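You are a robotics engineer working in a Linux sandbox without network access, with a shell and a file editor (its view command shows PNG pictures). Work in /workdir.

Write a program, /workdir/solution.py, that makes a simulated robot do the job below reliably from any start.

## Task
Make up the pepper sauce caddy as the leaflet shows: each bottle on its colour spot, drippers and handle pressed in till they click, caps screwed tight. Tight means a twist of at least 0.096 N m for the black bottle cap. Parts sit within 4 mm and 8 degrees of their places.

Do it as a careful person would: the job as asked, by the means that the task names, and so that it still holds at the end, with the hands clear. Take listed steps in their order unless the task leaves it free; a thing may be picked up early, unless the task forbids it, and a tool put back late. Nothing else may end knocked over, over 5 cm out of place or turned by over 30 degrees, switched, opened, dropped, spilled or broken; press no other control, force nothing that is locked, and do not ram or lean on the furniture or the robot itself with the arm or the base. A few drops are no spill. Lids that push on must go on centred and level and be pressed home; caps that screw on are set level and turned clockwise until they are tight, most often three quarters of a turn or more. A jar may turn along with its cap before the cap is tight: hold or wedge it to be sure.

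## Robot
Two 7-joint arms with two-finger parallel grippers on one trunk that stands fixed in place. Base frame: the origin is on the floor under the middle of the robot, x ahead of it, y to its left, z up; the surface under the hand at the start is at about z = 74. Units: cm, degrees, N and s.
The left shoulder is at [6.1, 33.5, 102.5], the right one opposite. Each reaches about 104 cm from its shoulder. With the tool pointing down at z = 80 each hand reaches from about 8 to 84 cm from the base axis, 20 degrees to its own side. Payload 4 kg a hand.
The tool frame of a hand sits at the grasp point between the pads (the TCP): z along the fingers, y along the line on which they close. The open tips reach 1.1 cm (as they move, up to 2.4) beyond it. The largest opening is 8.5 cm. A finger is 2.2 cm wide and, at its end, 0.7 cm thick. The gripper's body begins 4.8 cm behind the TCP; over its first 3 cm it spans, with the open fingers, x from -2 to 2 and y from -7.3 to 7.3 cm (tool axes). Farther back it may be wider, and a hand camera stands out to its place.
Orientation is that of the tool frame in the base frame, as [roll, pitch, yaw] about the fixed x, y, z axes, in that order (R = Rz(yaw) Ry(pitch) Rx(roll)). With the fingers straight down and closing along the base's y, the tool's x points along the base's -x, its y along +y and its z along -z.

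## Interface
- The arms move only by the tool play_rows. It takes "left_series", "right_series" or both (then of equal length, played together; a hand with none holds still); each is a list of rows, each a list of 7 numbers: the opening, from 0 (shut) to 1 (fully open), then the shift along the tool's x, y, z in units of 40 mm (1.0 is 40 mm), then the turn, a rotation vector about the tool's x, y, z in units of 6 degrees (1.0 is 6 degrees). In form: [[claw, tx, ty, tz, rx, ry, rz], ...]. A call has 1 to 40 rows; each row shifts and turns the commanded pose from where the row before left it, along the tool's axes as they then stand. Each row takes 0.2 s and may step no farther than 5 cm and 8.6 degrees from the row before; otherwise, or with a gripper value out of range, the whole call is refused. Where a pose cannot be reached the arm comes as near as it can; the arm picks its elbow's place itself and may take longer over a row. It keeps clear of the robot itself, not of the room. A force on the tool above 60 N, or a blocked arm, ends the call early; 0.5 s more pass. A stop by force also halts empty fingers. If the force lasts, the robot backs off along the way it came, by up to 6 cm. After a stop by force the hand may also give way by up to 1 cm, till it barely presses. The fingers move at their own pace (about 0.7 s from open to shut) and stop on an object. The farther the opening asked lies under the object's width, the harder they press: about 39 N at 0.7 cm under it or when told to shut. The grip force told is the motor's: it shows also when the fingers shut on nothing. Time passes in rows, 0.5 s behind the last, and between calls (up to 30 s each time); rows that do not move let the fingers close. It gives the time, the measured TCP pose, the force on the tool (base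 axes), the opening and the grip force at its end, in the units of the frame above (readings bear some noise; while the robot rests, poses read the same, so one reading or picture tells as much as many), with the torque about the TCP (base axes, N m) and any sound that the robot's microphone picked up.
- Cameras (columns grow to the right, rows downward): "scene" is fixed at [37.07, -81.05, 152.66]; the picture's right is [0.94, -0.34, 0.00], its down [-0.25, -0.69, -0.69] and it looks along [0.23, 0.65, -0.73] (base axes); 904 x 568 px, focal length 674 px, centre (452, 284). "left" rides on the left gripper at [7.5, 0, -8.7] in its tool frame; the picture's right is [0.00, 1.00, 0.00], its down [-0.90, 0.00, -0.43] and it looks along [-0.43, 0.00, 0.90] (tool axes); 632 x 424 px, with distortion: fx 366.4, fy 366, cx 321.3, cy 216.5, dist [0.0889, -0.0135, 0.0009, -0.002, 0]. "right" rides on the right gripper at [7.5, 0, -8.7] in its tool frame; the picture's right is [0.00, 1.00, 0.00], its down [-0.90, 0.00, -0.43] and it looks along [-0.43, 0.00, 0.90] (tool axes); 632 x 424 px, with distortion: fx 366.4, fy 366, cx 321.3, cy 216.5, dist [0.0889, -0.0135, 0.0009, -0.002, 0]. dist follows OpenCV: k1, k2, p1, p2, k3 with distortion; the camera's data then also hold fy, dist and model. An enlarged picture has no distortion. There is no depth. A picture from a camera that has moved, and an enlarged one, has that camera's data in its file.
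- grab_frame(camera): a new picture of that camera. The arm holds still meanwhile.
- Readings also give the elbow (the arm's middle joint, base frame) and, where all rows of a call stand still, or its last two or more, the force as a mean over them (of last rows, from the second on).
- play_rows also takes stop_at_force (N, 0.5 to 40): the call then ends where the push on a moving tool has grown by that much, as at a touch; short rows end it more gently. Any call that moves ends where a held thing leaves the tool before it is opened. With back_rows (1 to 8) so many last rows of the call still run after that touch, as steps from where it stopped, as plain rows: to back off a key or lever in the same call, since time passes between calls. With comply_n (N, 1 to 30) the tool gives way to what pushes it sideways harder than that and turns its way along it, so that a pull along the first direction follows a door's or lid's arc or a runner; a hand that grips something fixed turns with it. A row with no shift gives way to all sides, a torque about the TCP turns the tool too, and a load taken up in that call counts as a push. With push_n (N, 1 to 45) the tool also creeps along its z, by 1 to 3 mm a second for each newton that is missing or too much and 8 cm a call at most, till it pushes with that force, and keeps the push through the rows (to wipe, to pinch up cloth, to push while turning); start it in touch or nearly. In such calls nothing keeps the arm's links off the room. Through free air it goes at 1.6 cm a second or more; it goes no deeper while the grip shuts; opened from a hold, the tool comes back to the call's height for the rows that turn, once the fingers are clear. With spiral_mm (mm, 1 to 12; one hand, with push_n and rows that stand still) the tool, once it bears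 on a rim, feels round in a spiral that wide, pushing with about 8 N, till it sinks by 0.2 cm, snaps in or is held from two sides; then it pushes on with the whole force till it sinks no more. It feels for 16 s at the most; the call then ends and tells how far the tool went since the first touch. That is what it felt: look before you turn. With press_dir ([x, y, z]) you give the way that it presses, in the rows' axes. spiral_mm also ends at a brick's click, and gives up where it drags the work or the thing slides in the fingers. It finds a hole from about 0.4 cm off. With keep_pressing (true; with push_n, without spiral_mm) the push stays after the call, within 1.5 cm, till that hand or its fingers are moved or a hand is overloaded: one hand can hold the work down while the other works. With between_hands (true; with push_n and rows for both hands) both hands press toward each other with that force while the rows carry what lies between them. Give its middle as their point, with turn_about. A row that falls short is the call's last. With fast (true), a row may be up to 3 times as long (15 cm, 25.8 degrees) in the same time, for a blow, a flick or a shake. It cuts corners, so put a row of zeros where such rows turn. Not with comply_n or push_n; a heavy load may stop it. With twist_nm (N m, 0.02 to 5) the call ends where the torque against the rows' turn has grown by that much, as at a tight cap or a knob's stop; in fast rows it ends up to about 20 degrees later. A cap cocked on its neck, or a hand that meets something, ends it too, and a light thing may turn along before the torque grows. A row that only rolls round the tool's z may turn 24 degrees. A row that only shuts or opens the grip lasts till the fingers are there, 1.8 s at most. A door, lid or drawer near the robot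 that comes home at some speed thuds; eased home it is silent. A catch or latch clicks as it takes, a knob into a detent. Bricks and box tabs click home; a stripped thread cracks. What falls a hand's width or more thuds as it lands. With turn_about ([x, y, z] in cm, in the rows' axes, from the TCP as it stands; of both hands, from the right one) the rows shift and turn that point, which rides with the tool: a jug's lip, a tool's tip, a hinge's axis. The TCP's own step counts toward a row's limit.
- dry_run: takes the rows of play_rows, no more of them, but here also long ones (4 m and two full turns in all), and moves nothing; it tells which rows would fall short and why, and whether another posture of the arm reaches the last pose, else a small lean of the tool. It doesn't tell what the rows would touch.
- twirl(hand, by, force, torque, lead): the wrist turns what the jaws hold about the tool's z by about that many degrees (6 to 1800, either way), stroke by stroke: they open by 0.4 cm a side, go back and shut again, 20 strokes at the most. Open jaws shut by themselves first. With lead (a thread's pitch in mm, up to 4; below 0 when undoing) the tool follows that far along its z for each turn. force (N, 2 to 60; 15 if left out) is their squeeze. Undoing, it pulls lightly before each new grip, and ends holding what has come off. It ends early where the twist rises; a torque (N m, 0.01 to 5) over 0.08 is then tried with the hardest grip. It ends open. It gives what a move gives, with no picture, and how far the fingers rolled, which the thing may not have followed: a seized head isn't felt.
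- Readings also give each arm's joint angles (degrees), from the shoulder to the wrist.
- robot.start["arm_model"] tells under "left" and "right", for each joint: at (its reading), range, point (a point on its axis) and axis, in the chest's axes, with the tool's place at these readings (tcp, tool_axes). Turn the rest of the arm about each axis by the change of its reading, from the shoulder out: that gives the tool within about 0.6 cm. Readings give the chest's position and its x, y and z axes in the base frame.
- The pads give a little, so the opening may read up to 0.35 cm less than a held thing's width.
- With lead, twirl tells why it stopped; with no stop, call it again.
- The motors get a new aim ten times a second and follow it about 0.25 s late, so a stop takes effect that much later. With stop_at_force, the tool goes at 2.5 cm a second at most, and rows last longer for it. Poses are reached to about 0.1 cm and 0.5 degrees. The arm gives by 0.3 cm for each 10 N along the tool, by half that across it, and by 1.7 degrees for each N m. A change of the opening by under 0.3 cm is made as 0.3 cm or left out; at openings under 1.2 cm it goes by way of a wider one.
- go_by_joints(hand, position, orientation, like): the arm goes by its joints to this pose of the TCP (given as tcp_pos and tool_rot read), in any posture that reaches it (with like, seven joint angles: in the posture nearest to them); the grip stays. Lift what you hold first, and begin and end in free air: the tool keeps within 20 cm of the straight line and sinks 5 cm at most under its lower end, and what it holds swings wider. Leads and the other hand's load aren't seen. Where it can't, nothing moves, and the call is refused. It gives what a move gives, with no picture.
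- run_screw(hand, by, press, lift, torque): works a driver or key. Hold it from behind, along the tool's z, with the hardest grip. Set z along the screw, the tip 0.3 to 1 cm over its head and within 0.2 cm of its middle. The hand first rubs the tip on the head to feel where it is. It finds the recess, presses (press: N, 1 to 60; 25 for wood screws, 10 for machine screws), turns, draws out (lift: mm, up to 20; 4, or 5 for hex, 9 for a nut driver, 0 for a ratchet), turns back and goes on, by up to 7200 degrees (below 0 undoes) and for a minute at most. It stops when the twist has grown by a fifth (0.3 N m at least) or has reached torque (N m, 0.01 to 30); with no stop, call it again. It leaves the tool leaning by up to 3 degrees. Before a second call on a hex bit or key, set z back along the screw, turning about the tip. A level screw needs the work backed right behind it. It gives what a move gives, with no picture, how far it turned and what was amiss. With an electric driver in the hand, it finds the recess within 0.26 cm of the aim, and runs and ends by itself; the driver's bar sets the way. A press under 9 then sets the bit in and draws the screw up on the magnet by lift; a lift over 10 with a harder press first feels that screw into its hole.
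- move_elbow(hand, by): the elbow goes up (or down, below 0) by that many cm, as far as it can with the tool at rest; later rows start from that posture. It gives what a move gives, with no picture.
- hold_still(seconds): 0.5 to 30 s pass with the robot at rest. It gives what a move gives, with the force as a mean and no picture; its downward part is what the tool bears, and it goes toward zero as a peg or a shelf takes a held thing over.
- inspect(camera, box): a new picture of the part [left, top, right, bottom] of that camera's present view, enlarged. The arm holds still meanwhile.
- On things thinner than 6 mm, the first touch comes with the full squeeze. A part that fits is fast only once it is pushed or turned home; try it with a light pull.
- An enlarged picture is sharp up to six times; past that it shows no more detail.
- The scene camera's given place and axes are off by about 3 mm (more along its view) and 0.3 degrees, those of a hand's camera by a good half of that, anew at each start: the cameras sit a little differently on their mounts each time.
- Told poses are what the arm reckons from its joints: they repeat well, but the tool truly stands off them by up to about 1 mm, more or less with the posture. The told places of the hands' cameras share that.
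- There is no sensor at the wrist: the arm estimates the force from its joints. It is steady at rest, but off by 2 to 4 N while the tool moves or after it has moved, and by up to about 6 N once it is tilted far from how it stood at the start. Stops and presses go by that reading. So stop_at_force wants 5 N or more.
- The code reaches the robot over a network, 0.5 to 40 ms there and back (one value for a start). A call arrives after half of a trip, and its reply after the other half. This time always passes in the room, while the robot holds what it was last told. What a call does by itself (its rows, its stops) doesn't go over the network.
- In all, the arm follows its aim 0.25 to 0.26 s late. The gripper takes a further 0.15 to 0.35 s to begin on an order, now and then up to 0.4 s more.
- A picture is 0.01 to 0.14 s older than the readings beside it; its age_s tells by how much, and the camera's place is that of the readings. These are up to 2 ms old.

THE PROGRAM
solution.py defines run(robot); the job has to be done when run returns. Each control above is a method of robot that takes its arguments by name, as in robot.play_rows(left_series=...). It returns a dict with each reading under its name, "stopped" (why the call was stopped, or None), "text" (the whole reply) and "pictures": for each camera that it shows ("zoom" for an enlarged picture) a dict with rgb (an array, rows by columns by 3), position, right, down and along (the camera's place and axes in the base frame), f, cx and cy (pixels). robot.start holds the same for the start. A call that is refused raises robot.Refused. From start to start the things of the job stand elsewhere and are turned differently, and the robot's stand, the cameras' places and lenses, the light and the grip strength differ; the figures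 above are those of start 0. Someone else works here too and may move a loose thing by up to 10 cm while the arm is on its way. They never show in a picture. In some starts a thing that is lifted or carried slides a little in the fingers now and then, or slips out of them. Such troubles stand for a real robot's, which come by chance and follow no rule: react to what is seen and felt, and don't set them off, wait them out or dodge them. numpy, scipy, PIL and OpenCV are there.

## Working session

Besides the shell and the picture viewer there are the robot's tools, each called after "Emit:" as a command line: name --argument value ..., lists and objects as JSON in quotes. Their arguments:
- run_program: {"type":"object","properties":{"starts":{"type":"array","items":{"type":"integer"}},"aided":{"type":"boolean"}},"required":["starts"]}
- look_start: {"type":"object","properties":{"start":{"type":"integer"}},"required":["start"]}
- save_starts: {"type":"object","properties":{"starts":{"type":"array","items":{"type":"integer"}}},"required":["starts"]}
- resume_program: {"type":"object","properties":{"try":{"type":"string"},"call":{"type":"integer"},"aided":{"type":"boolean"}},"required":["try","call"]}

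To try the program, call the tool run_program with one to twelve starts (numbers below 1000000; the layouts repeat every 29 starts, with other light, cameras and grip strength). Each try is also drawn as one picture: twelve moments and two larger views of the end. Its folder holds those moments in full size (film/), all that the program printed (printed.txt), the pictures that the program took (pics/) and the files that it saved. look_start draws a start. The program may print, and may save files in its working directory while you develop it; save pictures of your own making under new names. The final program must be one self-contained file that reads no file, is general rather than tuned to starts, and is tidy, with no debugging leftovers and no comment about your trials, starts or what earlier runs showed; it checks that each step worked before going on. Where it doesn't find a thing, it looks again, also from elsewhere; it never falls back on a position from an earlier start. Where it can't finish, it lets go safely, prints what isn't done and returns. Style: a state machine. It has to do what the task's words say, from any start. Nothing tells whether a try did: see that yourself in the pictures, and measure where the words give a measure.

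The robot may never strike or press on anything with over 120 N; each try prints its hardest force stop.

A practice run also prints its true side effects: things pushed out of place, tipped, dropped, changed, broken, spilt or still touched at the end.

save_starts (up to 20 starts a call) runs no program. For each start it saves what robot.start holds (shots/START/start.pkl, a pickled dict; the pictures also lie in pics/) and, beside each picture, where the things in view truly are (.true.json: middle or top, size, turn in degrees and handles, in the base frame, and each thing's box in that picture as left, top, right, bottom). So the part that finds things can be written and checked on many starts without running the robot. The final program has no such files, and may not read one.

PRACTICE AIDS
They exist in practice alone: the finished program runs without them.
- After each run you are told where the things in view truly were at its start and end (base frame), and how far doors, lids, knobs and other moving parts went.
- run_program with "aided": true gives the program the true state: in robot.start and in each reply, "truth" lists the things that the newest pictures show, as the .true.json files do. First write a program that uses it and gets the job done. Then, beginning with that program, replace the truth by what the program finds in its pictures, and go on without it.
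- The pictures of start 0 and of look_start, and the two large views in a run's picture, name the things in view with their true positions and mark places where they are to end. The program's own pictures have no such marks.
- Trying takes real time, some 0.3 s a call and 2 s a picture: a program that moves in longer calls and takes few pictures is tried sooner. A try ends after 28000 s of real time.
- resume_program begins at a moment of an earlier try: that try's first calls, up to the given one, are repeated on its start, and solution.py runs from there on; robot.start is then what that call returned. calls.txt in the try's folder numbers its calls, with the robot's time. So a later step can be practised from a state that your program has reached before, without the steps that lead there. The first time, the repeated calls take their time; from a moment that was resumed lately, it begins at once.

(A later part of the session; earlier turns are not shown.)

```bash
cd /workdir; cat src/h_job.py
```

```text
# ----------------------------------------------------------------------------
# The job as a state machine
# ----------------------------------------------------------------------------

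# Views of the table for the left hand (mirrored for the right): x, y, the tool's yaw and pitch, distance.
SIDE_VIEWS = ((58, 30, 40, 0, 48), (72, 30, 180, 36, 46), (52, 40, -70, 0, 42))
MIDDLE_VIEWS = ((76, -4, 150, 40, 46), (60, 2, 20, 0, 48))
PARKED = (47, 53, -50, 0, 42)
VIEW_CHANGES = ((0, 0, 0, 0, 0), (-6, 8, -25, 0, 2), (-3, -8, 20, 0, -4))
# Where a part bears on the rim, the next tries go aside by these steps: toward the camera, across, and turned.
ASIDE = ((0, 0, 0), (0, 0, 0), (1, 0, 0), (-1, 0, 0), (0, 1, 0), (0, -1, 0), (0, 0, 1), (0, 0, -1),
         (2, 0, 0), (-2, 0, 0), (1, 1, 0), (-1, -1, 0), (1, -1, 0), (-1, 1, 0))
TIGHT, FIRM = 0.17, 0.27    # N m: a twist that proves a cap tight though the reading is rough, and the most to use
PATIENCE = 14               # troubles and detours for one step


class Missing(Trouble):
    def __init__(self, thing):
        super().__init__(f"the {thing.kind.name} is not where it was")
        self.thing = thing


class Step:
    """One part to be put into its seat on a base or, without a base, onto a free place of the table.

    Heights over the seat: at entry the two meet, from gap above that the hand aims, and at slack the part
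    counts as in. A step that is given its part is a detour, which only makes that part fit to be taken;
    it may leave the part lying, as rest says."""

    def __init__(self, name, kind, base=None, seat=None, entry=0.0, gap=2.5, slack=0.35, part=None, rest=None):
        self.name, self.kind, self.base, self.seat = name, kind, base, seat
        self.entry, self.gap, self.slack = entry, gap, slack
        self.part, self.is_detour = part, part is not None
        self.rest, self.misses = rest, 0


class Job:
    """Each state is a method that returns the next one.

    A Trouble, or pictures from which nothing can be reckoned, lead to the state recover."""

    def __init__(self, robot):
        self.arms = [Arm(robot, side) for side in ("right", "left")]
        self.first_views = [arm.calibrate() for arm in self.arms]
        self.things, self.steps, self.undone, self.lost = [], [], [], []
        self.failed_grasps, self.tried_seats = [], []
        self.grasp = self.seat = None
        self.has_aimed = False
        self.troubles = self.searches = self.clicks = self.rounds = 0

    def run(self):
        state = self.survey
        while state:
            try:
                state = state()
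            except (Trouble, ValueError, LookupError, cv2.error) as trouble:
                state = self.recover(trouble)

    # Helpers: what is where

    @property
    def step(self):
        return self.steps[0]

    @property
    def rack(self):
        return self.all_of(RACK)[0]

    def all_of(self, kind):
        return [thing for thing in self.things if thing.kind is kind]

    def obstacles(self, *but):
        return [thing for thing in self.things if not isinstance(thing.carrier, Arm) and thing not in but]

    def seat_pose(self):
        return self.step.base.pose @ self.seat if self.step.base else self.seat

    def tool_over_seat(self, height):
        return shift(z=height) @ self.seat_pose() @ inverse(self.step.part.local)

    def has_clicked(self):
        return self.grasp.arm.clicks > self.clicks

    def height_left(self):
        """How far the highest point of the part's foot is over its seat."""
        part = self.step.part
        return (apply(part.pose, part.kind.foot) - apply(self.seat_pose(), part.kind.foot))[:, 2].max()

    def hover_height(self, seat):
        """How high over its seat the part is clear of all things, whichever way it is a little off."""
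        step = self.step
        if not step.base:
            return step.gap
        height = 13.0 if step.kind is HANDLE and not step.is_detour else step.entry + step.gap
        while height < 16 and part_clearance(step.kind, shift(z=height) @ seat, self.obstacles(step.part)) < 1.4:
            height += 0.5
        return height

    # Helpers: moving

    def travel(self, arm, goal):
        path = route(arm, goal, self.obstacles())
        if not arm.can_follow(path):
            raise Blocked(f"the way is out of the {arm.side} arm's reach")
        arm.go(path)

    def take_post(self, arm, post):
        x, y, yaw, pitch, distance = post
        pose = viewpoint(arm, (x, arm.outward * y, TABLE), upright(arm.outward * yaw, pitch), distance)
        if arm.joints[1] < 0:
            arm.unwind(pose)
        self.travel(arm, pose)

    def use(self, arm):
        if arm is not self.arm:
            self.take_post(self.arm, PARKED)
            self.arm = arm

    def descend(self, slowly_from, beyond):
        """Lowers the part till it touches, but no farther than that beyond its seat."""
        start, left = self.arm.aim, self.height_left()
        near, end = (shift(z=-way) @ start for way in (max(0.0, left - slowly_from), left + beyond))
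        self.arm.follow(line(start, near, 0.35) + line(near, end, 0.1), stop_at_force=9)

    def let_go(self):
        """Leaves the part in its seat."""
        self.step.part.put(self.seat_pose(), self.step.base)
        self.arm.held = None
        self.arm.set_opening(self.grasp.width + LET_GO)

    # Helpers: looking

    def look_round(self, change):
        """Pictures of the whole table from both hands."""
        views = []
        for arm, posts in zip(self.arms, (SIDE_VIEWS, MIDDLE_VIEWS[::-1] + SIDE_VIEWS[1::-1] + SIDE_VIEWS[2:])):
            self.use(arm)
            for post in posts:
                self.take_post(arm, np.add(post, change))
                views.append(arm.look())
        return views

    def sight(self, thing, spread, points=None, likely=()):
        """Looks closely at a thing; gives the support and its pose.

        spread is the doubt in level axes, and likely are changes of the pose that are worth a try."""
        arm, pose = self.arm, thing.pose
        if points is None:
            points = thing.kind.outline
        view = arm.look(np.vstack([apply(pose, points) + aside for aside in circle(2.5 * spread[0], 0, 4)]))
        view.blockers += [(other.kind.shape, other.pose, 0.05) for other in self.obstacles(thing)
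                          if apart(other.pose, pose) < 25]
        axes = pose if thing.stands() else shift(*thing.middle)

        def fit(change, doubt=0.05):
            def pose_of(n):
                return axes @ change @ nudge(n) @ inverse(axes) @ pose
            numbers, support, _ = fit_edges([view], thing.kind.shape, pose_of, spread)
            return support - doubt, pose_of(numbers)

        fits = [fit(np.eye(4), 0.0)]
        if fits[0][0] < 0.65:
            changes = [*likely] + [shift(*aside) for aside in circle(2.5, 0, 6) * spread[:3]]
            changes += [turn(z=times * spread[5]) for times in (-3, 3, -6, 6) if thing.kind.period]
            fits += map(fit, changes)
            if not thing.kind.period and not thing.carrier:
                fits.append(any_attitude(view, thing))
        support, found = max(fits, key=lambda pair: pair[0])
        return support, found if thing.stands() else told_by_slot([view], thing.kind, found)

    def view_of_load(self):
        """A picture of the held part, with all poses in the tool's frame."""
        arm, part = self.arm, self.arm.held
        view = arm.look(np.vstack([apply(part.pose, part.kind.outline) + aside for aside in circle(0.7, 0, 4)]))
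        view.blockers = view.blockers[:1] + [(other.kind.shape, other.pose, 0.05) for other in self.obstacles()
                                             if apart(other.pose, part.pose) < 15]
        return view.seen_from(arm.pose)

    def sight_load(self, widely=True):
        """Looks how the held part sits in the fingers, in which it may have slid or swung by its weight.

        The handle's posts are faint against the caddy, so it is looked at from several heights on the way down.
        A divider is seen edge-on, so the picture has to speak clearly for a change."""
        arm, part = self.arm, self.arm.held
        views, pads = [self.view_of_load()], shift(z=finger_tip(arm.width) - 0.7)
        by_the_post = part.kind is HANDLE and self.grasp.width < 1.4
        twist = 3.0 if by_the_post else {0: 0.01, 90: 2.0}.get(part.kind.period, 0.4)

        def fit(local, wide=1, roll=0.4, doubt=0.0):
            pivot = shift(*(inverse(local) @ pads)[:3, 3])

            def local_of(n):
                return pads @ nudge([*n[:5], 0]) @ inverse(pads) @ local @ pivot @ turn(z=n[5]) @ inverse(pivot)
            spread = [0.12 * wide, 0.07, 0.1 * wide, roll, 1.2 * wide, twist]
            numbers, support, _ = fit_edges(views, part.kind.shape, local_of, spread)
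            return support - 0.01 * (wide - 1) - doubt, local_of(numbers)

        fits = [fit(part.local)]
        if widely and part.kind is HANDLE and not by_the_post:
            for _ in range(0 if self.step.is_detour else 2):
                arm.move(shift(z=-2.5) @ arm.aim)
                views.append(self.view_of_load())
            fits = [fit(part.local @ shift(z=BAR) @ turn(x=roll) @ shift(z=-BAR), wide, 0.8)
                    for roll in np.arange(-9, 10, 1.5) for wide in (1, 3)]
        elif widely:
            down = -arm.pose[2, :3]
            lever = np.cross(apply(part.local, part.kind.middle) - pads[:3, 3], down)[1]
            swings = np.sign(lever) * np.arange(0, 20 if abs(lever) > 1 else 1, 4)
            fits += [fit(shift(*drop * down) @ pads @ turn(y=swing) @ inverse(pads) @ part.local, doubt=0.04)
                     for drop in (0, 0.4, 0.8, 1.2) for swing in swings]
        if widely:
            fits += [fit(best_of(fits), wide) for wide in (4, 9)]
        best = fit(best_of(fits))
        return fits[0] if part.kind in DIVIDERS and best[0] < fits[0][0] + 0.09 else best

    def measure_load(self, widely=True):
        support, local = self.sight_load(widely)
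        if support < 0.4:
            raise Trouble(f"the {self.arm.held.kind.name} is not plain to see in the fingers")
        self.arm.held.local = local

    def measure_base(self):
        """Looks where the seat is now; a bottle with its dripper in is told by the dripper.

        On a detour the fingers may hide the rack, and its holes are then felt for where they were last seen."""
        step = self.step
        target, points = step.base, None
        if step.kind is CAP:
            target, = [thing for thing in self.all_of(DRIPPER) if thing.carrier is step.base]
        if step.kind is DRIPPER:
            points = np.vstack([circle(1.6, MOUTH), circle(1.6, COLLAR)])
        support, pose = self.sight(target, [0.15, 0.15, 0.06, 0.01, 0.01, 1.0], points)
        if support < 0.5 and step.is_detour:
            return
        if support < 0.55:
            farther = self.sight(target, [0.6, 0.6, 0.06, 0.01, 0.01, 4.0], points)
            support, pose = farther if farther[0] > 0.53 else (support, pose)
        if support < 0.47:
            raise Missing(step.base.carrier or step.base)
        step.base.put(pose if target is step.base else pose @ inverse(target.local), step.base.carrier)

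    def measure_turn(self):
        """Looks how far the caddy has turned about a cap while that was tightened."""
        bottle, caddy = self.step.base, self.step.base.carrier
        turns = [bottle.local @ turn(z=-angle) @ inverse(bottle.local) for angle in range(3, 22, 3)]
        support, pose = self.sight(caddy, [0.12, 0.12, 0.06, 0.01, 0.01, 1.2], likely=turns)
        if support > 0.45:
            caddy.put(pose, None)

    # Helpers: choosing

    def levers(self):
        """The hands and grips that can turn the part further up from how the step lays it."""
        step, homes = self.step, self.rack.pose @ IN_RACK[HANDLE] @ HANDLE.turns
        return [(arm, lever) for arm in self.arms for lever in (step.rest.levers if step.rest else ())
                if step.kind is not HANDLE or arm.strain(homes @ lever.pose).min() < np.inf]

    def seats(self):
        """The poses in which the step may leave its part, and their costs."""
        step, others = self.step, self.obstacles(self.step.part)
        if step.base:
            return step.base.pose @ step.seat @ step.kind.turns, np.zeros(len(step.kind.turns))
        if step.kind is CADDY:
            return places_for_caddy(step.part, self.arms, others)
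        return places_for_part(step.part, step.rest, self.levers(), self.arms, others, self.tried_seats)

    def choose(self, grasps, is_held=False):
        """Chooses among grasps, and how the part is to be left. Tells whether any will do."""
        step, choice, (seats, costs) = self.step, {}, self.seats()
        hover = shift(z=self.hover_height(seats[0]))

        @functools.cache
        def onward_cost(i):
            grasps = [Grasp(arm, Thing(step.kind, seats[i]), lever) for arm, lever in self.levers()]
            return cheapest(grasps, lambda grasp: grasp.arm.strain(seats[i] @ grasp.grip) / 2,
                            lambda grasp: grasp.crowding(self.obstacles(step.part)))[1]

        def first_cost(grasp):
            arm = grasp.arm
            change = 1.0 if arm is not self.arm else abs(arm.spin_to(grasp.ways()[0][0])) / 500
            return (grasp.strain() + change + apart(grasp.thing.pose, seats[costs.argmin()]) / 30
                    + 10 * sum(grasp.is_like(other) for other in self.failed_grasps))

        def further_cost(grasp):
            arm, cost = grasp.arm, 0 if is_held else grasp.crowding(self.obstacles())
            turned = min(step.kind.turns if step.rest else [np.eye(4)], key=lambda t: (seats[0] @ t @ grasp.grip)[2, 2])
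            tools, others = seats @ (turned @ grasp.grip), self.obstacles(grasp.thing, step.base)
            if cost == np.inf or tools[0, 2, 2] > -0.4:
                return np.inf
            strains = (costs + np.maximum(arm.strain(tools), arm.strain(hover @ tools))
                       + abs(arm.posture(tools)[4] - arm.posture(grasp.thing.pose @ grasp.grip)[4]) / 500)

            def crowded(i):
                poses = tools[i], hover @ tools[i], tools[i] @ shift(z=-STANDOFF)
                here = crowding(min(hand_clearance(pose, grasp.width + LET_GO, others) for pose in poses)) / 2
                looks_away = step.base is not None and (tools[i] @ arm.camera)[2, 2] > -0.4
                return here + onward_cost(i) if step.rest and here < np.inf else here + 10 * looks_away

            ranks = np.unique(np.geomspace(1, len(seats), 48).round()).astype(int) - 1
            best, more = cheapest(np.argsort(strains)[ranks], strains.__getitem__, crowded)
            choice[grasp] = seats[best or 0] @ turned
            return cost + more + grasp.slant(choice[grasp] @ grasp.grip)

        grasp, _ = cheapest(grasps, (lambda _: 0) if is_held else first_cost, further_cost)
< truncated lines 308-385 >
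...6, 1.0, 1.0, 2.0]
        if part.carrier:
            support, pose = self.sight(part, [0.3, 0.12, 0.06, 0.8, 0.01, 0.8], likely=LEANS_IN_RACK)
        else:
            support, pose = self.sight(part, spread)
        if support < (0.45 if part.stands() else 0.35):
            raise Missing(part)
        lies_otherwise = pose[:3, 2] @ part.pose[:3, 2] < 0.93
        part.put(pose, part.carrier)
        return self.resume if lies_otherwise else self.take

    def take(self):
        arm, part, width = self.arm, self.step.part, self.grasp.width
        way_in, way_out = self.grasp.ways()
        arm.settle(way_in[0], np.zeros((1, 3)), 0.12)
        if not arm.follow(through(way_in, 0.5), stop_at_force=12):
            if norm(arm.pose[:3, 3] - way_in[-1][:3, 3]) > 0.4:
                raise Trouble(f"the fingers met something on their way to the {part.kind.name}")
            arm.move(shift(z=0.15) @ arm.pose)
        arm.set_opening(width - 0.8)
        if abs(arm.width - width) > 0.35:
            raise Trouble(f"the fingers closed to {arm.width:.1f} cm on the {part.kind.name}")
        part.carrier, part.local, arm.held, arm.held_width = arm, inverse(self.grasp.grip), part, width
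        arm.go(through([arm.aim] + way_out, 0.6))
        return self.carry

    def carry(self):
        self.rounds, self.clicks, self.has_aimed = 0, self.grasp.arm.clicks, True
        self.travel(self.arm, self.tool_over_seat(self.hover_height(self.seat_pose())))
        return self.aim

    def aim(self):
        """Looks at the held part and at its seat, and again from nearer where the first look was from afar."""
        arm, step = self.arm, self.step
        self.measure_load()
        if not step.base:
            return self.set_down
        if step.kind in DIVIDERS and norm(rotation_vector(step.part.local @ self.grasp.grip)) > 6:
            raise Trouble(f"the {step.kind.name} has swung in the fingers")
        self.measure_base()
        near, height = step.entry + step.gap, self.height_left()
        if height > near + 2:
            arm.go(through([arm.aim, self.tool_over_seat(height), self.tool_over_seat(near)], 1.5), stop_at_force=12)
            self.measure_load(widely=False)
            self.measure_base()
        return self.enter

    def enter(self):
        """Feels the part's foot past the rim."""
        arm, step = self.arm, self.step
        along, across, turned = 0.07 * np.array(ASIDE[step.misses % len(ASIDE)])
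        pivot = shift(*self.seat_pose()[:3, 3]) @ turn(z=heading(arm.aim))
        aside = pivot @ shift(along, across) @ turn(z=np.degrees(turned / max(step.kind.radius, 3))) @ inverse(pivot)
        arm.settle(aside @ self.tool_over_seat(step.entry + 0.3), apply(step.part.local, step.kind.foot))
        is_free = arm.follow(line(arm.aim, shift(z=-1.1) @ arm.aim, 0.1), stop_at_force=7)
        if step.kind.radius > 4:
            if not is_free:
                return self.miss
            self.measure_load(widely=step.kind is not HANDLE)
        return self.lower if self.height_left() < step.entry - 0.3 else self.miss

    def lower(self):
        step = self.step
        self.descend(step.slack + 0.2, 0.35)
        if self.height_left() > step.slack:
            return self.miss
        if step.is_detour:
            return self.release
        return {DRIPPER: self.press, HANDLE: self.push_home, CAP: self.screw}.get(step.kind, self.release)

    def set_down(self):
        step = self.step
        self.arm.settle(self.tool_over_seat(step.gap), apply(step.part.local, step.kind.outline), 0.08)
        self.descend(0.8, 1.0)
        self.tried_seats.append(self.seat)
        return self.release

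    def miss(self):
        """Lifts the part off the rim for another try; now and then it is to be taken afresh."""
        step = self.step
        step.misses += 1
        self.arm.move(shift(z=self.hover_height(self.seat_pose()) - self.height_left()) @ self.arm.pose, 1.0)
        if step.misses % (3 if step.kind in DIVIDERS else 7) == 0:
            raise Trouble(f"the {step.kind.name} does not go in")
        return self.aim

    def press(self):
        """Presses the held part in till it clicks."""
        for force in (22, 30):
            self.arm.push_down(force)
            if self.has_clicked():
                return self.release
        return self.push_home

    def push_home(self):
        """Lets go of the part and presses on its top with shut fingers till it clicks."""
        arm, step = self.arm, self.step
        self.let_go()
        arm.move(arm.aim @ shift(z=-4.5), 1.5)
        arm.set_opening(0)
        yaw, top = split(arm.aim)[1], step.kind.height + (0.3 if step.kind is HANDLE else 0)
        for along, force in ((0, 40), (-5.5, 40), (5.5, 40), (0, 45)) if step.kind is HANDLE else ((0, 40),):
            point = shift(*apply(step.part.pose, (along, 0, top)))
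            pose = min((point @ upright(yaw, pitch, roll) @ shift(z=-finger_tip(1.1))
                        for pitch in (0, -10, 10) for roll in (0, -10, 10)), key=lambda p: arm.strain(p) + lean(p) / 5)
            arm.move(shift(z=1.5) @ pose, 2.0)
            arm.follow(line(arm.aim, shift(z=-0.5) @ pose, 0.25), stop_at_force=8)
            arm.push_down(force)
            arm.move(shift(z=1.5) @ pose, 1.0)
            if along > 0 and self.has_clicked():
                break
        if not self.has_clicked():
            self.undone.append(f"{step.name} (no click was heard)")
        arm.opening = 5.0
        self.travel(arm, self.seat_pose() @ self.grasp.grip @ shift(z=-STANDOFF))
        return self.check

    def screw(self):
        """Lets the cap settle on its thread and sets the hand upright round it."""
        arm, cap = self.arm, self.step.part
        self.let_go()
        arm.move(shift(*cap.pose[:3, 3] + 1.7 * Z) @ upright(split(arm.pose)[1]) @ shift(z=-finger_tip(CAP_WIDTH)), 1)
        return self.run_down

    def run_down(self):
        arm = self.arm
        arm.call("twirl", hand=arm.side, by=900, force=20, torque=0.06, lead=2.5)
        arm.aim, arm.opening = arm.pose, arm.width
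        return self.tighten

    def tighten(self):
        """Turns the cap on with the hardest grip while the cell holds the bottle, then sets the bottle square."""
        arm, twists = self.arm, [0.0]
        arm.set_opening(0)
        idle = arm.twist
        while len(twists) < 6 or len(twists) < 9 and sorted(twists)[-2] < FIRM:
            arm.follow([arm.aim @ turn(z=angle) for angle in (2, 4, 4, 4)])
            twists.append(arm.twist - idle)
        arm.follow([arm.aim @ turn(z=-angle) for angle in (2, 4, 6, 8)])
        self.rounds += 1
        if sorted(twists)[-2] < TIGHT:
            if self.rounds < 4:
                return self.screw
            self.undone.append(f"{self.step.name} (it did not come tight)")
        return self.release

    def release(self):
        self.let_go()
        self.arm.move(self.arm.aim @ shift(z=-STANDOFF), 1.5)
        return self.check

    def check(self):
        step = self.step
        support, pose = self.sight(step.part, [0.12, 0.12, 0.15, 0.5, 0.5, 1.0])
        if support < 0.4 or norm(pose[:3, 3] - step.part.pose[:3, 3]) > 0.6:
            raise Trouble(f"the {step.kind.name} does not sit in its place")
        if step.kind is CAP and step.base:
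            self.measure_turn()
        return self.next_step

    def next_step(self):
        if not self.steps.pop(0).is_detour:
            self.troubles, self.searches, self.failed_grasps, self.tried_seats = 0, 0, [], []
        return self.plan

    def finish(self):
        self.take_post(self.arm, PARKED)
        return self.report

    def report(self):
        left = self.undone + [step.name for step in self.steps if not step.is_detour]
        for name in left if self.things else ["all of it, as not all things were found"]:
            print("Not done:", name)

    # States: after a trouble

    def recover(self, trouble):
        """Decides what to do about a trouble; moves nothing."""
        arm = self.arm
        print("Trouble:", trouble)
        self.troubles += 1
        for each in self.arms:
            each.aim = each.pose
        has_slipped = arm.has_lost_load()
        if has_slipped:
            arm.held.put(arm.held.pose, None)
            arm.held = None
        if self.troubles > PATIENCE + 2 or not self.steps and self.things:
            return self.report
        if self.troubles > (PATIENCE if self.things else 3):
            return self.give_up
        if not self.things:
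            return self.survey
        part = self.step.part
        if arm.held:
            self.lost = [trouble.thing] if isinstance(trouble, Missing) else []
            return self.lift_clear
        if not has_slipped and not isinstance(trouble, Missing) and self.grasp:
            self.failed_grasps.append(self.grasp)
        self.lost = [thing for thing in self.things if thing.carrier is None and part.rests_on(thing)
                     and thing is not part] + [part]
        return self.back_off

    def lift_clear(self):
        """Lifts the held part clear; then looks for its lost base, or sets the part down to take it afresh."""
        arm = self.arm
        ways = [line(arm.aim, pose, 1.0) for pose in (shift(z=4) @ arm.aim, arm.aim @ shift(z=-4))]
        way = max(ways, key=lambda way: round(min(1, *(clearance(arm, pose, self.obstacles()) for pose in way))))
        arm.withdraw(way[-1])
        if self.lost:
            return self.search
        if self.step.is_detour:
            self.tried_seats.append(self.seat_pose())
            self.steps.pop(0)
        self.failed_grasps.append(self.grasp)
        if not self.plan_detour(arm.held, [self.grasp], True) and not self.choose([self.grasp], True):
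            raise Trouble(f"no place to set the {arm.held.kind.name} down")
        return self.carry

    def back_off(self):
        arm = self.arm
        arm.set_opening(max(arm.width, self.grasp.width + LET_GO) if self.grasp else arm.width)
        if hand_clearance(arm.pose, arm.opening, self.things) < 3:
            arm.withdraw(arm.aim @ shift(z=-STANDOFF))
        return self.search

    def search(self):
        """Looks from several sides for things that were moved or have fallen; then over the whole table."""
        arm, views = self.arm, []
        self.searches += 1
        if not arm.held:
            arm.opening = FULL_OPENING
        if self.searches % 4 or arm.held:
            aside = circle(5, 0, 5)[2 * self.searches % 5] * (self.searches > 1)
            hands = [arm] + [other for other in self.arms if other is not arm and not arm.held]
            for hand, pose in lookouts(hands, [*self.lost[-1].middle[:2], TABLE] + aside, self.obstacles(*self.lost)):
                with contextlib.suppress(Blocked):
                    self.use(hand)
                    self.travel(hand, pose)
                    views.append(hand.look())
                if len(views) == 4:
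                    break
        if len(views) < 2:
            views += self.look_round(VIEW_CHANGES[self.searches // 4 % 3]) if not arm.held else [arm.look()]
        for first, lost in enumerate(self.lost):
            known = [thing for thing in self.obstacles() if not any(map(thing.rests_on, self.lost[first:]))]
            self.relocate(lost, Lookout(views, known, "dark wood" if lost.kind is SHORT else "solid"))
        return self.carry if arm.held else self.resume

    def relocate(self, lost, lookout):
        """Notes where a lost thing is now, and whether that is its place in the rack or the step's seat."""
        kind, step = lost.kind, self.step
        homes = [(self.rack, self.rack.pose @ IN_RACK[kind] @ leaning, 3.0, 0.5)
                 for leaning in [np.eye(4)] + LEANS_IN_RACK[:2] * (kind is HANDLE) if kind in IN_RACK]
        if lost is step.part and step.base and not step.is_detour and self.has_aimed:
            homes.append((step.base, self.seat_pose(), 0.5, step.slack + 0.2))
        pose = lookout.locate(lost, [home[1] for home in homes]) if kind.rests else lookout.find(kind)
        if pose is None:
            raise Missing(lost)
        if not kind.rests:
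            pose = pose @ turn(z=180 * round(wrap(heading(lost.pose) - heading(pose)) / 180))
        lost.put(pose, None)
        homes.sort(key=lambda home: norm(apply(home[1], kind.middle) - lost.middle))
        homes.append((None, shift(*pose[:2, 3], TABLE) @ turn(z=heading(pose)), 0.5, 0.3))
        for base, seat, along, up in homes:
            if lost.sits_in(seat, along, up):
                lost.put(seat @ shift((inverse(seat) @ pose)[0, 3] if base is self.rack else 0), base)
                break

    def resume(self):
        """Goes on with the step; a part that is in its seat already is only fastened."""
        arm, step = self.arm, self.step
        if step.is_detour:
            self.steps.pop(0)
        if step.is_detour or not step.base or step.part.carrier is not step.base:
            return self.plan
        if step.kind not in (DRIPPER, CAP, HANDLE) or step.kind is not CAP and self.has_clicked():
            return self.next_step
        self.use(self.grasp.arm)
        arm, grip = self.arm, step.part.pose @ self.grasp.grip
        arm.opening = self.grasp.width + LET_GO
        self.travel(arm, grip @ shift(z=-STANDOFF))
        arm.move(shift(z=1.0) @ grip, 0.5, stop_at_force=12)
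        return self.screw if step.kind is CAP else self.push_home

    def drag(self):
        """Presses shut fingers on a part that cannot be gripped where it lies, and draws it into the open."""
        part = self.step.part
        arm, pose, way = plan_drag(part, self.arms, self.obstacles(part))
        self.use(arm)
        arm.set_opening(0)
        self.travel(arm, shift(z=1.5) @ pose)
        arm.follow(line(arm.aim, shift(z=-2.5) @ pose, 0.2), stop_at_force=6)
        arm.bear_down(8, [arm.aim] * 3 + line(arm.aim, shift(*way) @ arm.aim, 0.3))
        arm.ease_off(8)
        arm.move(shift(z=4.0) @ arm.aim, 1.5)
        swept = np.linspace(0, way, 9)[:, None] + apply(part.pose, part.kind.skin)
        self.lost = [thing for thing in self.obstacles(part)
                     if thing.carrier is None and gaps(swept, [thing], 1).min() < 0.5] + [part]
        part.put(shift(*way) @ part.pose, None)
        return self.search

    def give_up(self):
        """Lowers what is held till it touches, lets go, and takes the hand away."""
        arm = self.arm
        if arm.held:
            drop = apply(arm.held.pose, arm.held.kind.outline)[:, 2].min() - TABLE + 0.5
            arm.follow(line(arm.aim, shift(z=-drop) @ arm.aim, 0.5), stop_at_force=8)
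            arm.held.put(arm.held.pose, None)
            arm.held = None
            arm.set_opening(arm.width + LET_GO)
            arm.withdraw(arm.aim @ shift(z=-STANDOFF))
        return self.finish


def run(robot):
    Job(robot).run()
```

```bash
cd /workdir; sed -n 300,392p src/h_job.py
```

```text
                return here + onward_cost(i) if step.rest and here < np.inf else here + 10 * looks_away

            ranks = np.unique(np.geomspace(1, len(seats), 48).round()).astype(int) - 1
            best, more = cheapest(np.argsort(strains)[ranks], strains.__getitem__, crowded)
            choice[grasp] = seats[best or 0] @ turned
            return cost + more + grasp.slant(choice[grasp] @ grasp.grip)

        grasp, _ = cheapest(grasps, (lambda _: 0) if is_held else first_cost, further_cost)
        if grasp:
            self.grasp, step.part = grasp, grasp.thing
            self.seat = inverse(step.base.pose) @ choice[grasp] if step.base else choice[grasp]
        return grasp is not None

    def plan_detour(self, part, grasps, is_held=False):
        """Puts a step first that sets a part down to be taken afresh: as it stood at first if that can be done,
        else as little fallen as can be."""
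        detours = [Step("set down", part.kind, part=part, rest=rest) for rest in (None, *part.kind.rests)]
        if part.kind is HANDLE:
            detours[0] = Step("put back", HANDLE, self.rack, IN_RACK[HANDLE], 2.0, 1.5, 0.6, part)
        for detour in detours:
            self.steps.insert(0, detour)
            if self.choose(grasps, is_held):
                return True
            self.steps.pop(0)
        return False

    # States: the plain course of the job

    def survey(self):
        """Finds all things and lists the steps of the leaflet."""
        survey, things = Survey(self.first_views + self.look_round(VIEW_CHANGES[self.troubles % 3])), []
        self.first_views = []
        for kind in [LEAFLET, CADDY, RACK, STRIP, *list(BOTTLES.values())[::-1]] + [CAP] * 4 + [DRIPPER] * 4:
            pose = survey.find(kind)
            if pose is None:
                raise Trouble(f"no {kind.name} in sight")
            found = [Thing(kind, pose)]
            if kind is RACK:
                found += [Thing(part, home, found[0]) for part, home in IN_RACK.items()]
            for thing in found:
                survey.explain(thing)
            things += found
        caddy = things[1]
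        spots, floor = survey.spots(caddy), shift(z=FLOOR)
        self.things, self.troubles = things, 0
        bottles = [self.all_of(BOTTLES[colour])[0] for colour in COLOURS]
        if max(norm(caddy.pose[:2, 3] - arm.shoulder[:2]) for arm in self.arms) > EASY_REACH:
            self.steps.append(Step("caddy brought nearer", CADDY))
        self.steps += [Step("long divider", LONG, caddy, floor, RIM - FLOOR, 2.0),
                       Step("short divider", SHORT, caddy, floor @ turn(z=90), RIM - FLOOR, 2.0)]
        self.steps += [Step(colour + " bottle", BOTTLES[colour], caddy, shift(*spots[colour]), RIM - FLOOR, 2.0)
                       for colour in COLOURS]
        self.steps += [Step("dripper of the " + bottle.kind.name, DRIPPER, bottle, shift(z=MOUTH - PLUG),
                            PLUG, 3.0, 0.45) for bottle in bottles]
        self.steps += [Step("cap of the " + bottle.kind.name, CAP, bottle, shift(z=COLLAR + 0.1), 2.4, 4.5, 1.8)
                       for bottle in bottles]
        self.steps.append(Step("handle", HANDLE, caddy, floor, SOCKET_TOP - FLOOR, 1.0, 0.6))
        return self.plan

    def plan(self):
        """Chooses the part, the hand and the grip; a part that has fallen or is hard to take is set down first."""
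        if not self.steps:
            return self.finish
        step, self.has_aimed = self.step, False
        parts = [t for t in self.all_of(step.kind) if t.carrier is None or t.carrier.kind is RACK]
        step.part = parts[0]
        if self.choose(grasps_of([part for part in parts if part.is_top_up()], self.arms)):
            return self.approach
        self.troubles += 1
        for part in parts if self.troubles <= PATIENCE else ():
            grasps = [grasp for grasp in grasps_of([part], self.arms)
                      if grasp.strain() < np.inf and grasp.crowding(self.obstacles()) < np.inf]
            if grasps and self.plan_detour(part, grasps):
                return self.approach
        if self.troubles <= PATIENCE and apply(step.part.pose, step.kind.outline)[:, 2].max() < TABLE + 7:
            return self.drag
        raise Trouble(f"no clear grip on the {step.kind.name}")

    def approach(self):
        """Brings the hand over the part and looks where it is now."""
        part = self.step.part
        self.use(self.grasp.arm)
        self.arm.opening = self.grasp.width + SPARE
        self.travel(self.arm, self.grasp.ways()[0][0])
        yaw = min(8.0, 12 / part.kind.radius) if part.kind.period else 0.01
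        spread = [0.3, 0.3, 0.06, 0.01, 0.01, yaw] if part.stands() else [0.25, 0.25, 0.06, 1.0, 1.0, 2.0]
        if part.carrier:
            support, pose = self.sight(part, [0.3, 0.12, 0.06, 0.8, 0.01, 0.8], likely=LEANS_IN_RACK)
        else:
            support, pose = self.sight(part, spread)
        if support < (0.45 if part.stands() else 0.35):
            raise Missing(part)
        lies_otherwise = pose[:3, 2] @ part.pose[:3, 2] < 0.93
```

```bash
cd /workdir; cat src/g_plan.py
```

```text
# ----------------------------------------------------------------------------
# Grips and ways that keep clear of the things on the table
# ----------------------------------------------------------------------------

STANDOFF = 6.0          # the hand looks at a thing from this far behind its grip
SPARE = 2.0             # the fingers open this much wider than a thing to take it
LET_GO = 1.4            # and this much to leave it
EASY_REACH = 63.0       # level distance from a shoulder up to which the hand can stand upright


def gaps(points, things, most):
    """How far each point is from the nearest thing, or most if that is less."""
    found = np.full(points.shape[:-1], most, float)
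    for thing in things:
        pose, kind = thing.pose, thing.kind
        local = (points - pose[:3, 3]) @ pose[:3, :3]
        near = (norm(local[..., :2]) < kind.radius + found) & (local[..., 2] < kind.height + found)
        if near.any():
            found[near] = np.minimum(found[near], kind.shape.distance(local[near]))
    return found


def hand_gaps(pose, width, things):
    """How far the hand is from the things, and how far over the table."""
    balls = hand_balls(round(width, 1))
    points, radii = apply(pose, balls[:, :3]), balls[:, 3]
    return (gaps(points, things, radii + 4) - radii).min(), (points[:, 2] - radii).min() - TABLE


def hand_clearance(pose, width, things):
    """The gap round a hand that may come as near to the table as it likes, short of touching it."""
    gap, height = hand_gaps(pose, width, things)
    return gap if height > 0.12 else 0.0


def part_clearance(kind, pose, things):
    return gaps(apply(pose, kind.skin), things, 4).min()


def clearance(arm, pose, things):
    """The smallest gap round a hand and its load in a pose."""
    room = min(hand_gaps(pose, max(arm.width, arm.opening), things))
    if not arm.held:
        return room
    kind, load = arm.held.kind, pose @ arm.held.local
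    return min(room, part_clearance(kind, load, things), apply(load, kind.outline)[:, 2].min() - TABLE)


def crowding(gap):
    return np.inf if gap < 0.12 else (max(0.0, 1.5 - gap) / 0.7) ** 2


def headroom(arm, goal, things):
    """The tool's height at which it passes over the loose things near its way, even if they were moved."""
    way = np.linspace(arm.aim[:2, 3], goal[:2, 3], 20)
    tops = [thing.kind.height for thing in things if thing.carrier is None and thing.kind.grips
            and norm(way - thing.pose[:2, 3]).min() < 18]
    hanging = finger_tip(arm.opening)
    if arm.held:
        hanging = goal[2, 3] - apply(goal @ arm.held.local, arm.held.kind.outline)[:, 2].min()
    return TABLE + max(tops, default=0) + 1.0 + hanging


def across(arm, start, end, step, spin):
    """The straight way; where the wrist would come straight on it, the hand stands upright half way."""
    way = np.array(line(start, end, 1.0, spin))
    if arm.posture(way)[3].min() > 20:
        return line(start, end, step, spin)
    middle = shift(*way[len(way) // 2, :3, 3]) @ upright(split(way[len(way) // 2])[1])
    return line(start, middle, step, spin / 2) + line(middle, end, step, spin / 2)


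def route(arm, goal, things):
    """The lowest clear way to a pose: up, across and down; up and down at a slant only where it has to be."""
    def clear(path, needed):
        return all(clearance(arm, pose, things) >= needed for pose in path)

    def above(pose, height, asides):
        needed = min(clearance(arm, pose, things), 1) - 0.3
        tops = (arm.within_reach(shift(*aside[:2], height - pose[2, 3]) @ pose) for aside in asides)
        return next((top for top in tops if clear([top], 2.2) and clear(line(pose, top, 1.5), needed)), None)

    start, step, spin = arm.aim, 3.0 if arm.held else 4.0, arm.spin_to(goal)
    at_ends = min(clearance(arm, start, things), clearance(arm, goal, things), 1)
    if apart(start, goal) < 1.5 and abs(spin) < 10 and clear(line(start, goal, 1.0), at_ends - 0.3):
        return line(start, goal, step)
    lowest = max(start[2, 3], goal[2, 3])
    if apart(start, goal) > 8:
        lowest = max(lowest, headroom(arm, goal, things))
    for asides in ([0 * Z], [0 * Z, *circle(8, 0, 8)]):
        for height in np.arange(lowest, TABLE + 42, 1.5):
            up, over = above(start, height, asides), above(goal, height, asides)
            if up is not None and over is not None and clear(across(arm, up, over, 2.0, spin), 2.2):
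                return [*line(start, up, step), up, *across(arm, up, over, step, spin), over, *line(over, goal, step)]
    raise Blocked(f"no clear way for the {arm.side} hand")


class Grasp:
    """A way to take a thing: the tool's poses from the look to the grip, and from there until it is free."""

    def __init__(self, arm, thing, grip):
        self.arm, self.thing, self.grip, self.width = arm, thing, grip.pose, grip.width

    def is_like(self, other):
        off = inverse(self.grip) @ other.grip
        return (self.arm is other.arm and self.thing is other.thing
                and norm(off[:3, 3]) < 1.5 and norm(rotation_vector(off)) < 9)

    def ways(self):
        thing = self.thing
        if thing.kind is SHORT and thing.carrier:
            return self.under_the_handle()
        at = thing.pose @ self.grip
        way_in, lifted = [at @ shift(z=-STANDOFF), at], shift(z=1.5) @ at
        if thing.carrier:       # a part that leans would jam in the rack and lift that too
            straight = shift(*apply(thing.pose, Z) - Z) @ turn(z=heading(thing.pose)) @ self.grip
            return way_in, [straight, shift(z=3.0) @ straight]
        return way_in, [thing.pose @ shift(z=3.0) @ self.grip] if thing.stands() else [lifted, lifted @ shift(z=-4.0)]

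    def under_the_handle(self):
        """The short divider stands so near the handle that the hand has to lean away from that."""
        rack = self.thing.carrier.pose
        plate = inverse(rack) @ self.thing.pose
        plate = shift(plate[0, 3], 0, RACK_FLOOR) @ turn(z=180 * round(heading(plate) / 180))

        def leaning(angle, about, lift=0.0):
            return rack @ shift(z=about + lift) @ turn(x=angle) @ shift(z=-about) @ plate @ self.grip

        return ([leaning(20, 3.2) @ shift(z=-STANDOFF), leaning(20, 3.2), leaning(7.5, 1.0)],
                [leaning(10, 1.0, 0.5), leaning(16, 1.0, 1.0), leaning(22, 1.0, 1.8), leaning(22, 1.0, 4.0)])

    def slant(self, tool):
        """The cost of the hand's lean."""
        return (lean(tool) / (11 if self.thing.kind is CAP else 21)) ** 2

    def strain(self):
        thing, (way_in, way_out) = self.thing, self.ways()
        camera_over_short_end = thing.kind is SHORT and thing.is_top_up() and self.grip[0, 3] * self.grip[0, 0] > 0
        return (max(self.arm.strain(pose) for pose in way_in + way_out) + self.slant(way_in[-1])
                + 4 * camera_over_short_end)

    def crowding(self, things):
        thing, (way_in, way_out) = self.thing, self.ways()
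        others = [other for other in things if other is not thing]
        poses = [pose for a, b in zip(way_in, way_in[1:]) for pose in line(a, b, 2.0)] + way_in[:1]
        gap = min([hand_clearance(pose, self.width + SPARE, others) for pose in poses]
                  + [hand_clearance(pose, self.width, others) for pose in way_in[-1:] + way_out])
        rising = np.outer(np.arange(0, 14, 1.5), Z)[:, None] + apply(way_out[-1] @ inverse(self.grip), thing.kind.skin)
        if crowding(gap) == np.inf or not thing.stands() and gaps(rising, others, 1).min() < 0.9:
            return np.inf
        eye, sight = (way_in[0] @ self.arm.camera)[:3, 3], apply(thing.pose, thing.kind.outline)
        hidden = np.any([other.kind.shape.hides(apply(inverse(other.pose), sight), apply(inverse(other.pose), eye))
                         for other in others if other is not thing.carrier and apart(other.pose, thing.pose) < 20]
                        + [np.zeros(len(sight), bool)], 0)
        return crowding(gap) + 6 * hidden.mean()


class Tipping(Grasp):
    """A way to take a divider that is on edge: one finger first tips it about its foot to the slope of the hand."""

    SLOPES = (0, -12, 12, -22, 22, -32, 32, -42, 42)

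    def __init__(self, arm, thing, grip, slope):
        super().__init__(arm, thing, grip)
        self.slope = slope

    @property
    def angle(self):
        return self.slope - np.degrees(np.arctan2(*self.thing.pose[2, 1:3]))

    def is_like(self, other):
        return super().is_like(other) and getattr(other, "slope", 0) == self.slope

    def ways(self):
        pose, tip, higher = self.thing.pose, turn(x=self.angle), min(0.6, abs(self.angle) / 30)
        meeting = pose @ shift(z=3.9) @ tip @ shift(z=higher - 3.9) @ self.grip
        return ([meeting @ shift(z=-STANDOFF), meeting, pose @ tip @ self.grip],
                [pose @ tip @ shift(z=3.0 + abs(self.slope) / 20) @ self.grip])

    def strain(self):
        return super().strain() + (self.angle / 18) ** 2 if abs(self.angle) < 55 else np.inf


def grasps_of(parts, arms):
    return [grasp for part in parts for grip in part.grips() for arm in arms
            for grasp in ([Tipping(arm, part, grip, slope) for slope in Tipping.SLOPES] if part.is_on_edge() else
                          [Grasp(arm, part, grip)])]


def reach_cost(distance):
    return (np.maximum(0, np.abs(distance - 52) - 4) / 5) ** 2


def places(kind, attitude, spots, things):
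    """A part's poses on each spot of the table, turned every way, and the room that it has there."""
    corners = apply(attitude, kind.outline)
    patch = lattice(*np.linspace(corners.min(0), corners.max(0), 7).T[:2], [1.0])
    frames = np.array([[shift(*spot)] for spot in spots]) @ [turn(z=yaw) for yaw in range(0, 360, 30)]
    frames = frames.reshape(-1, 4, 4)
    points = frames[:, None, :3, 3] + patch @ frames[:, :3, :3].transpose(0, 2, 1)
    return frames @ attitude, gaps(points, things, 8).min(1)


def places_for_caddy(caddy, arms, things):
    """Seats on the table, and costs that are low where it is clear and both hands reach with ease."""
    seats, room = places(CADDY, np.eye(4), lattice(range(36, 68, 2), range(-16, 17, 2), [TABLE]), things)
    far = norm(seats[:, None, :2, 3] - [arm.shoulder[:2] for arm in arms]).max(1)
    costs = reach_cost(far) + norm(seats[:, :3, 3] - caddy.pose[:3, 3]) / 20 + (np.maximum(0, 3 - room) / 1.2) ** 2
    return seats, np.where((far < EASY_REACH - 1) & (room > 1.2), costs, np.inf)


def places_for_part(part, rest, levers, arms, things, tried):
    """Seats on the table for a part to stand, or to lie as rest says, and their costs.

    It should be easy to take from there, if lying by one of the levers, and it should not be left as it was before."""
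    spots = lattice(range(36, 76, 3), range(-45, 46, 3), [TABLE])
    seats, room = places(part.kind, rest.pose if rest else np.eye(4), spots, things)
    far = norm(seats[:, None, :2, 3] - [arm.shoulder[:2] for arm in arms]).min(1)
    costs = reach_cost(far)
    if rest:
        costs = costs / 4 + np.min([arm.strain(seats @ lever.pose) for arm, lever in levers], 0, initial=np.inf)
    costs += norm(seats[:, :3, 3] - part.pose[:3, 3]) / 20 + (np.maximum(0, 8 - room) / 2.5) ** 2
    for pose in tried:
        costs += 8 * (norm(seats[:, :3, 3] - pose[:3, 3]) < 10) * (seats[:, :3, 2] @ pose[:3, 2] > 0.95)
    return seats, np.where(room > 2, costs, np.inf)


def cheapest(options, first_cost, further_cost):
    """The option with the least sum of two costs, and that sum; the dearer cost is reckoned only where needed."""
    best, least = None, np.inf
    for cost, option in sorted(((first_cost(o), o) for o in options), key=lambda pair: pair[0]):
        if cost >= least:
            break
        cost += further_cost(option)
        if cost < least:
            best, least = option, cost
    return best, least


def viewpoint(arm, target, pose, distance):
    """The tool's pose, turned as given, from which its camera looks at a point from that far."""
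    camera = pose @ arm.camera
    return shift(*np.array(target) - distance * camera[:3, 2] - camera[:3, 3]) @ pose


def lookouts(arms, point, things):
    """Hands and poses from which a place on the table is seen, over the fingers and from different sides."""
    def cost(arm, pose):
        if arm.strain(pose) == np.inf:
            return np.inf
        eye = (pose @ arm.camera)[:3, 3]
        hidden = [t.kind.shape.hides(apply(inverse(t.pose), point + circle(3, 0.5)), apply(inverse(t.pose), eye))
                  for t in things]
        return (arm.strain(pose) + crowding(clearance(arm, pose, things) - 2) + 4 * np.any(hidden, 0).mean()
                + norm(eye - point) / 10 + 5 * (arm is not arms[0]))

    options = [(arm, viewpoint(arm, point + 5 * (pose @ arm.camera)[:3, 1], pose, distance))
               for arm in arms for yaw in range(0, 360, 20) for distance in (36, 44, 52)
               for pose in ([turn(z=yaw) @ frame(rotation=arm.aim[:3, :3])] if arm.held else
                            [upright(yaw, pitch) for pitch in range(-15, 46, 15)])]
    costs = np.array([cost(*option) for option in options])
    sights = unit(np.array([(pose @ arm.camera)[:3, 3] for arm, pose in options]) - point)
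    for _ in range(8):
        best = costs.argmin()
        if costs[best] < np.inf:
            yield options[best]
        unlike = norm(sights - sights[best])
        costs += np.where(unlike < 0.15, np.inf, 6 * np.exp(-(unlike / 0.4) ** 2))


def plan_drag(part, arms, things):
    """The arm, the pose of its shut fingers on top of a part, and the shift that brings the part into the open."""
    kind, skin = part.kind, apply(part.pose, part.kind.skin)
    body = apply(part.pose, kind.body)

    def merit(way):
        passing = gaps(np.linspace(0, way, 9)[:, None] + skin + 0.2 * Z, things, 4).min(1)
        room = gaps((skin + way) * [1, 1, 0] + (TABLE + 0.2) * Z, things, 4).min()
        far = min(norm((part.middle + way - arm.shoulder)[:2]) for arm in arms)
        scraping = max(0, min(passing[0], 0.3) - passing.min() - 0.2)
        rolling = 0 if kind.period == 180 else norm(np.cross(way, part.pose[:3, 2]))
        moved = Thing(kind, shift(*way) @ part.pose)
        _, taking = cheapest(grasps_of([moved], arms), lambda g: g.strain(), lambda g: g.crowding(things))
        return room - 10 * scraping - (norm(way) + abs(far - 52)) / 8 - rolling / 2 - min(taking, 40) / 4

    way = max((way for length in (4, 7, 10) for way in circle(length, 0, 16)), key=merit)

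    def strain(option):
        arm, pose = option
        return (max(arm.strain(pose), arm.strain(shift(*way) @ pose)) + (lean(pose) / 21) ** 2
                + norm(apply(pose, finger_tip(1.1) * Z)[:2] - body.mean(0)[:2]))

    def crowded(option):
        return crowding(min(hand_clearance(shift(*by) @ option[1], 1.1, things) for by in (0 * Z, way / 2, way, 4 * Z)))

    poses = [shift(*point[:2], skin[:, 2].max()) @ upright(yaw, pitch) @ shift(z=-finger_tip(1.1))
             for point in body for yaw in range(0, 360, 30) for pitch in (0, -20, 20, 35, 50)]
    best, _ = cheapest(itertools.product(arms, poses), strain, crowded)
    if best is None:
        raise Trouble(f"the {kind.name} lies out of reach")
    return (*best, way)
```

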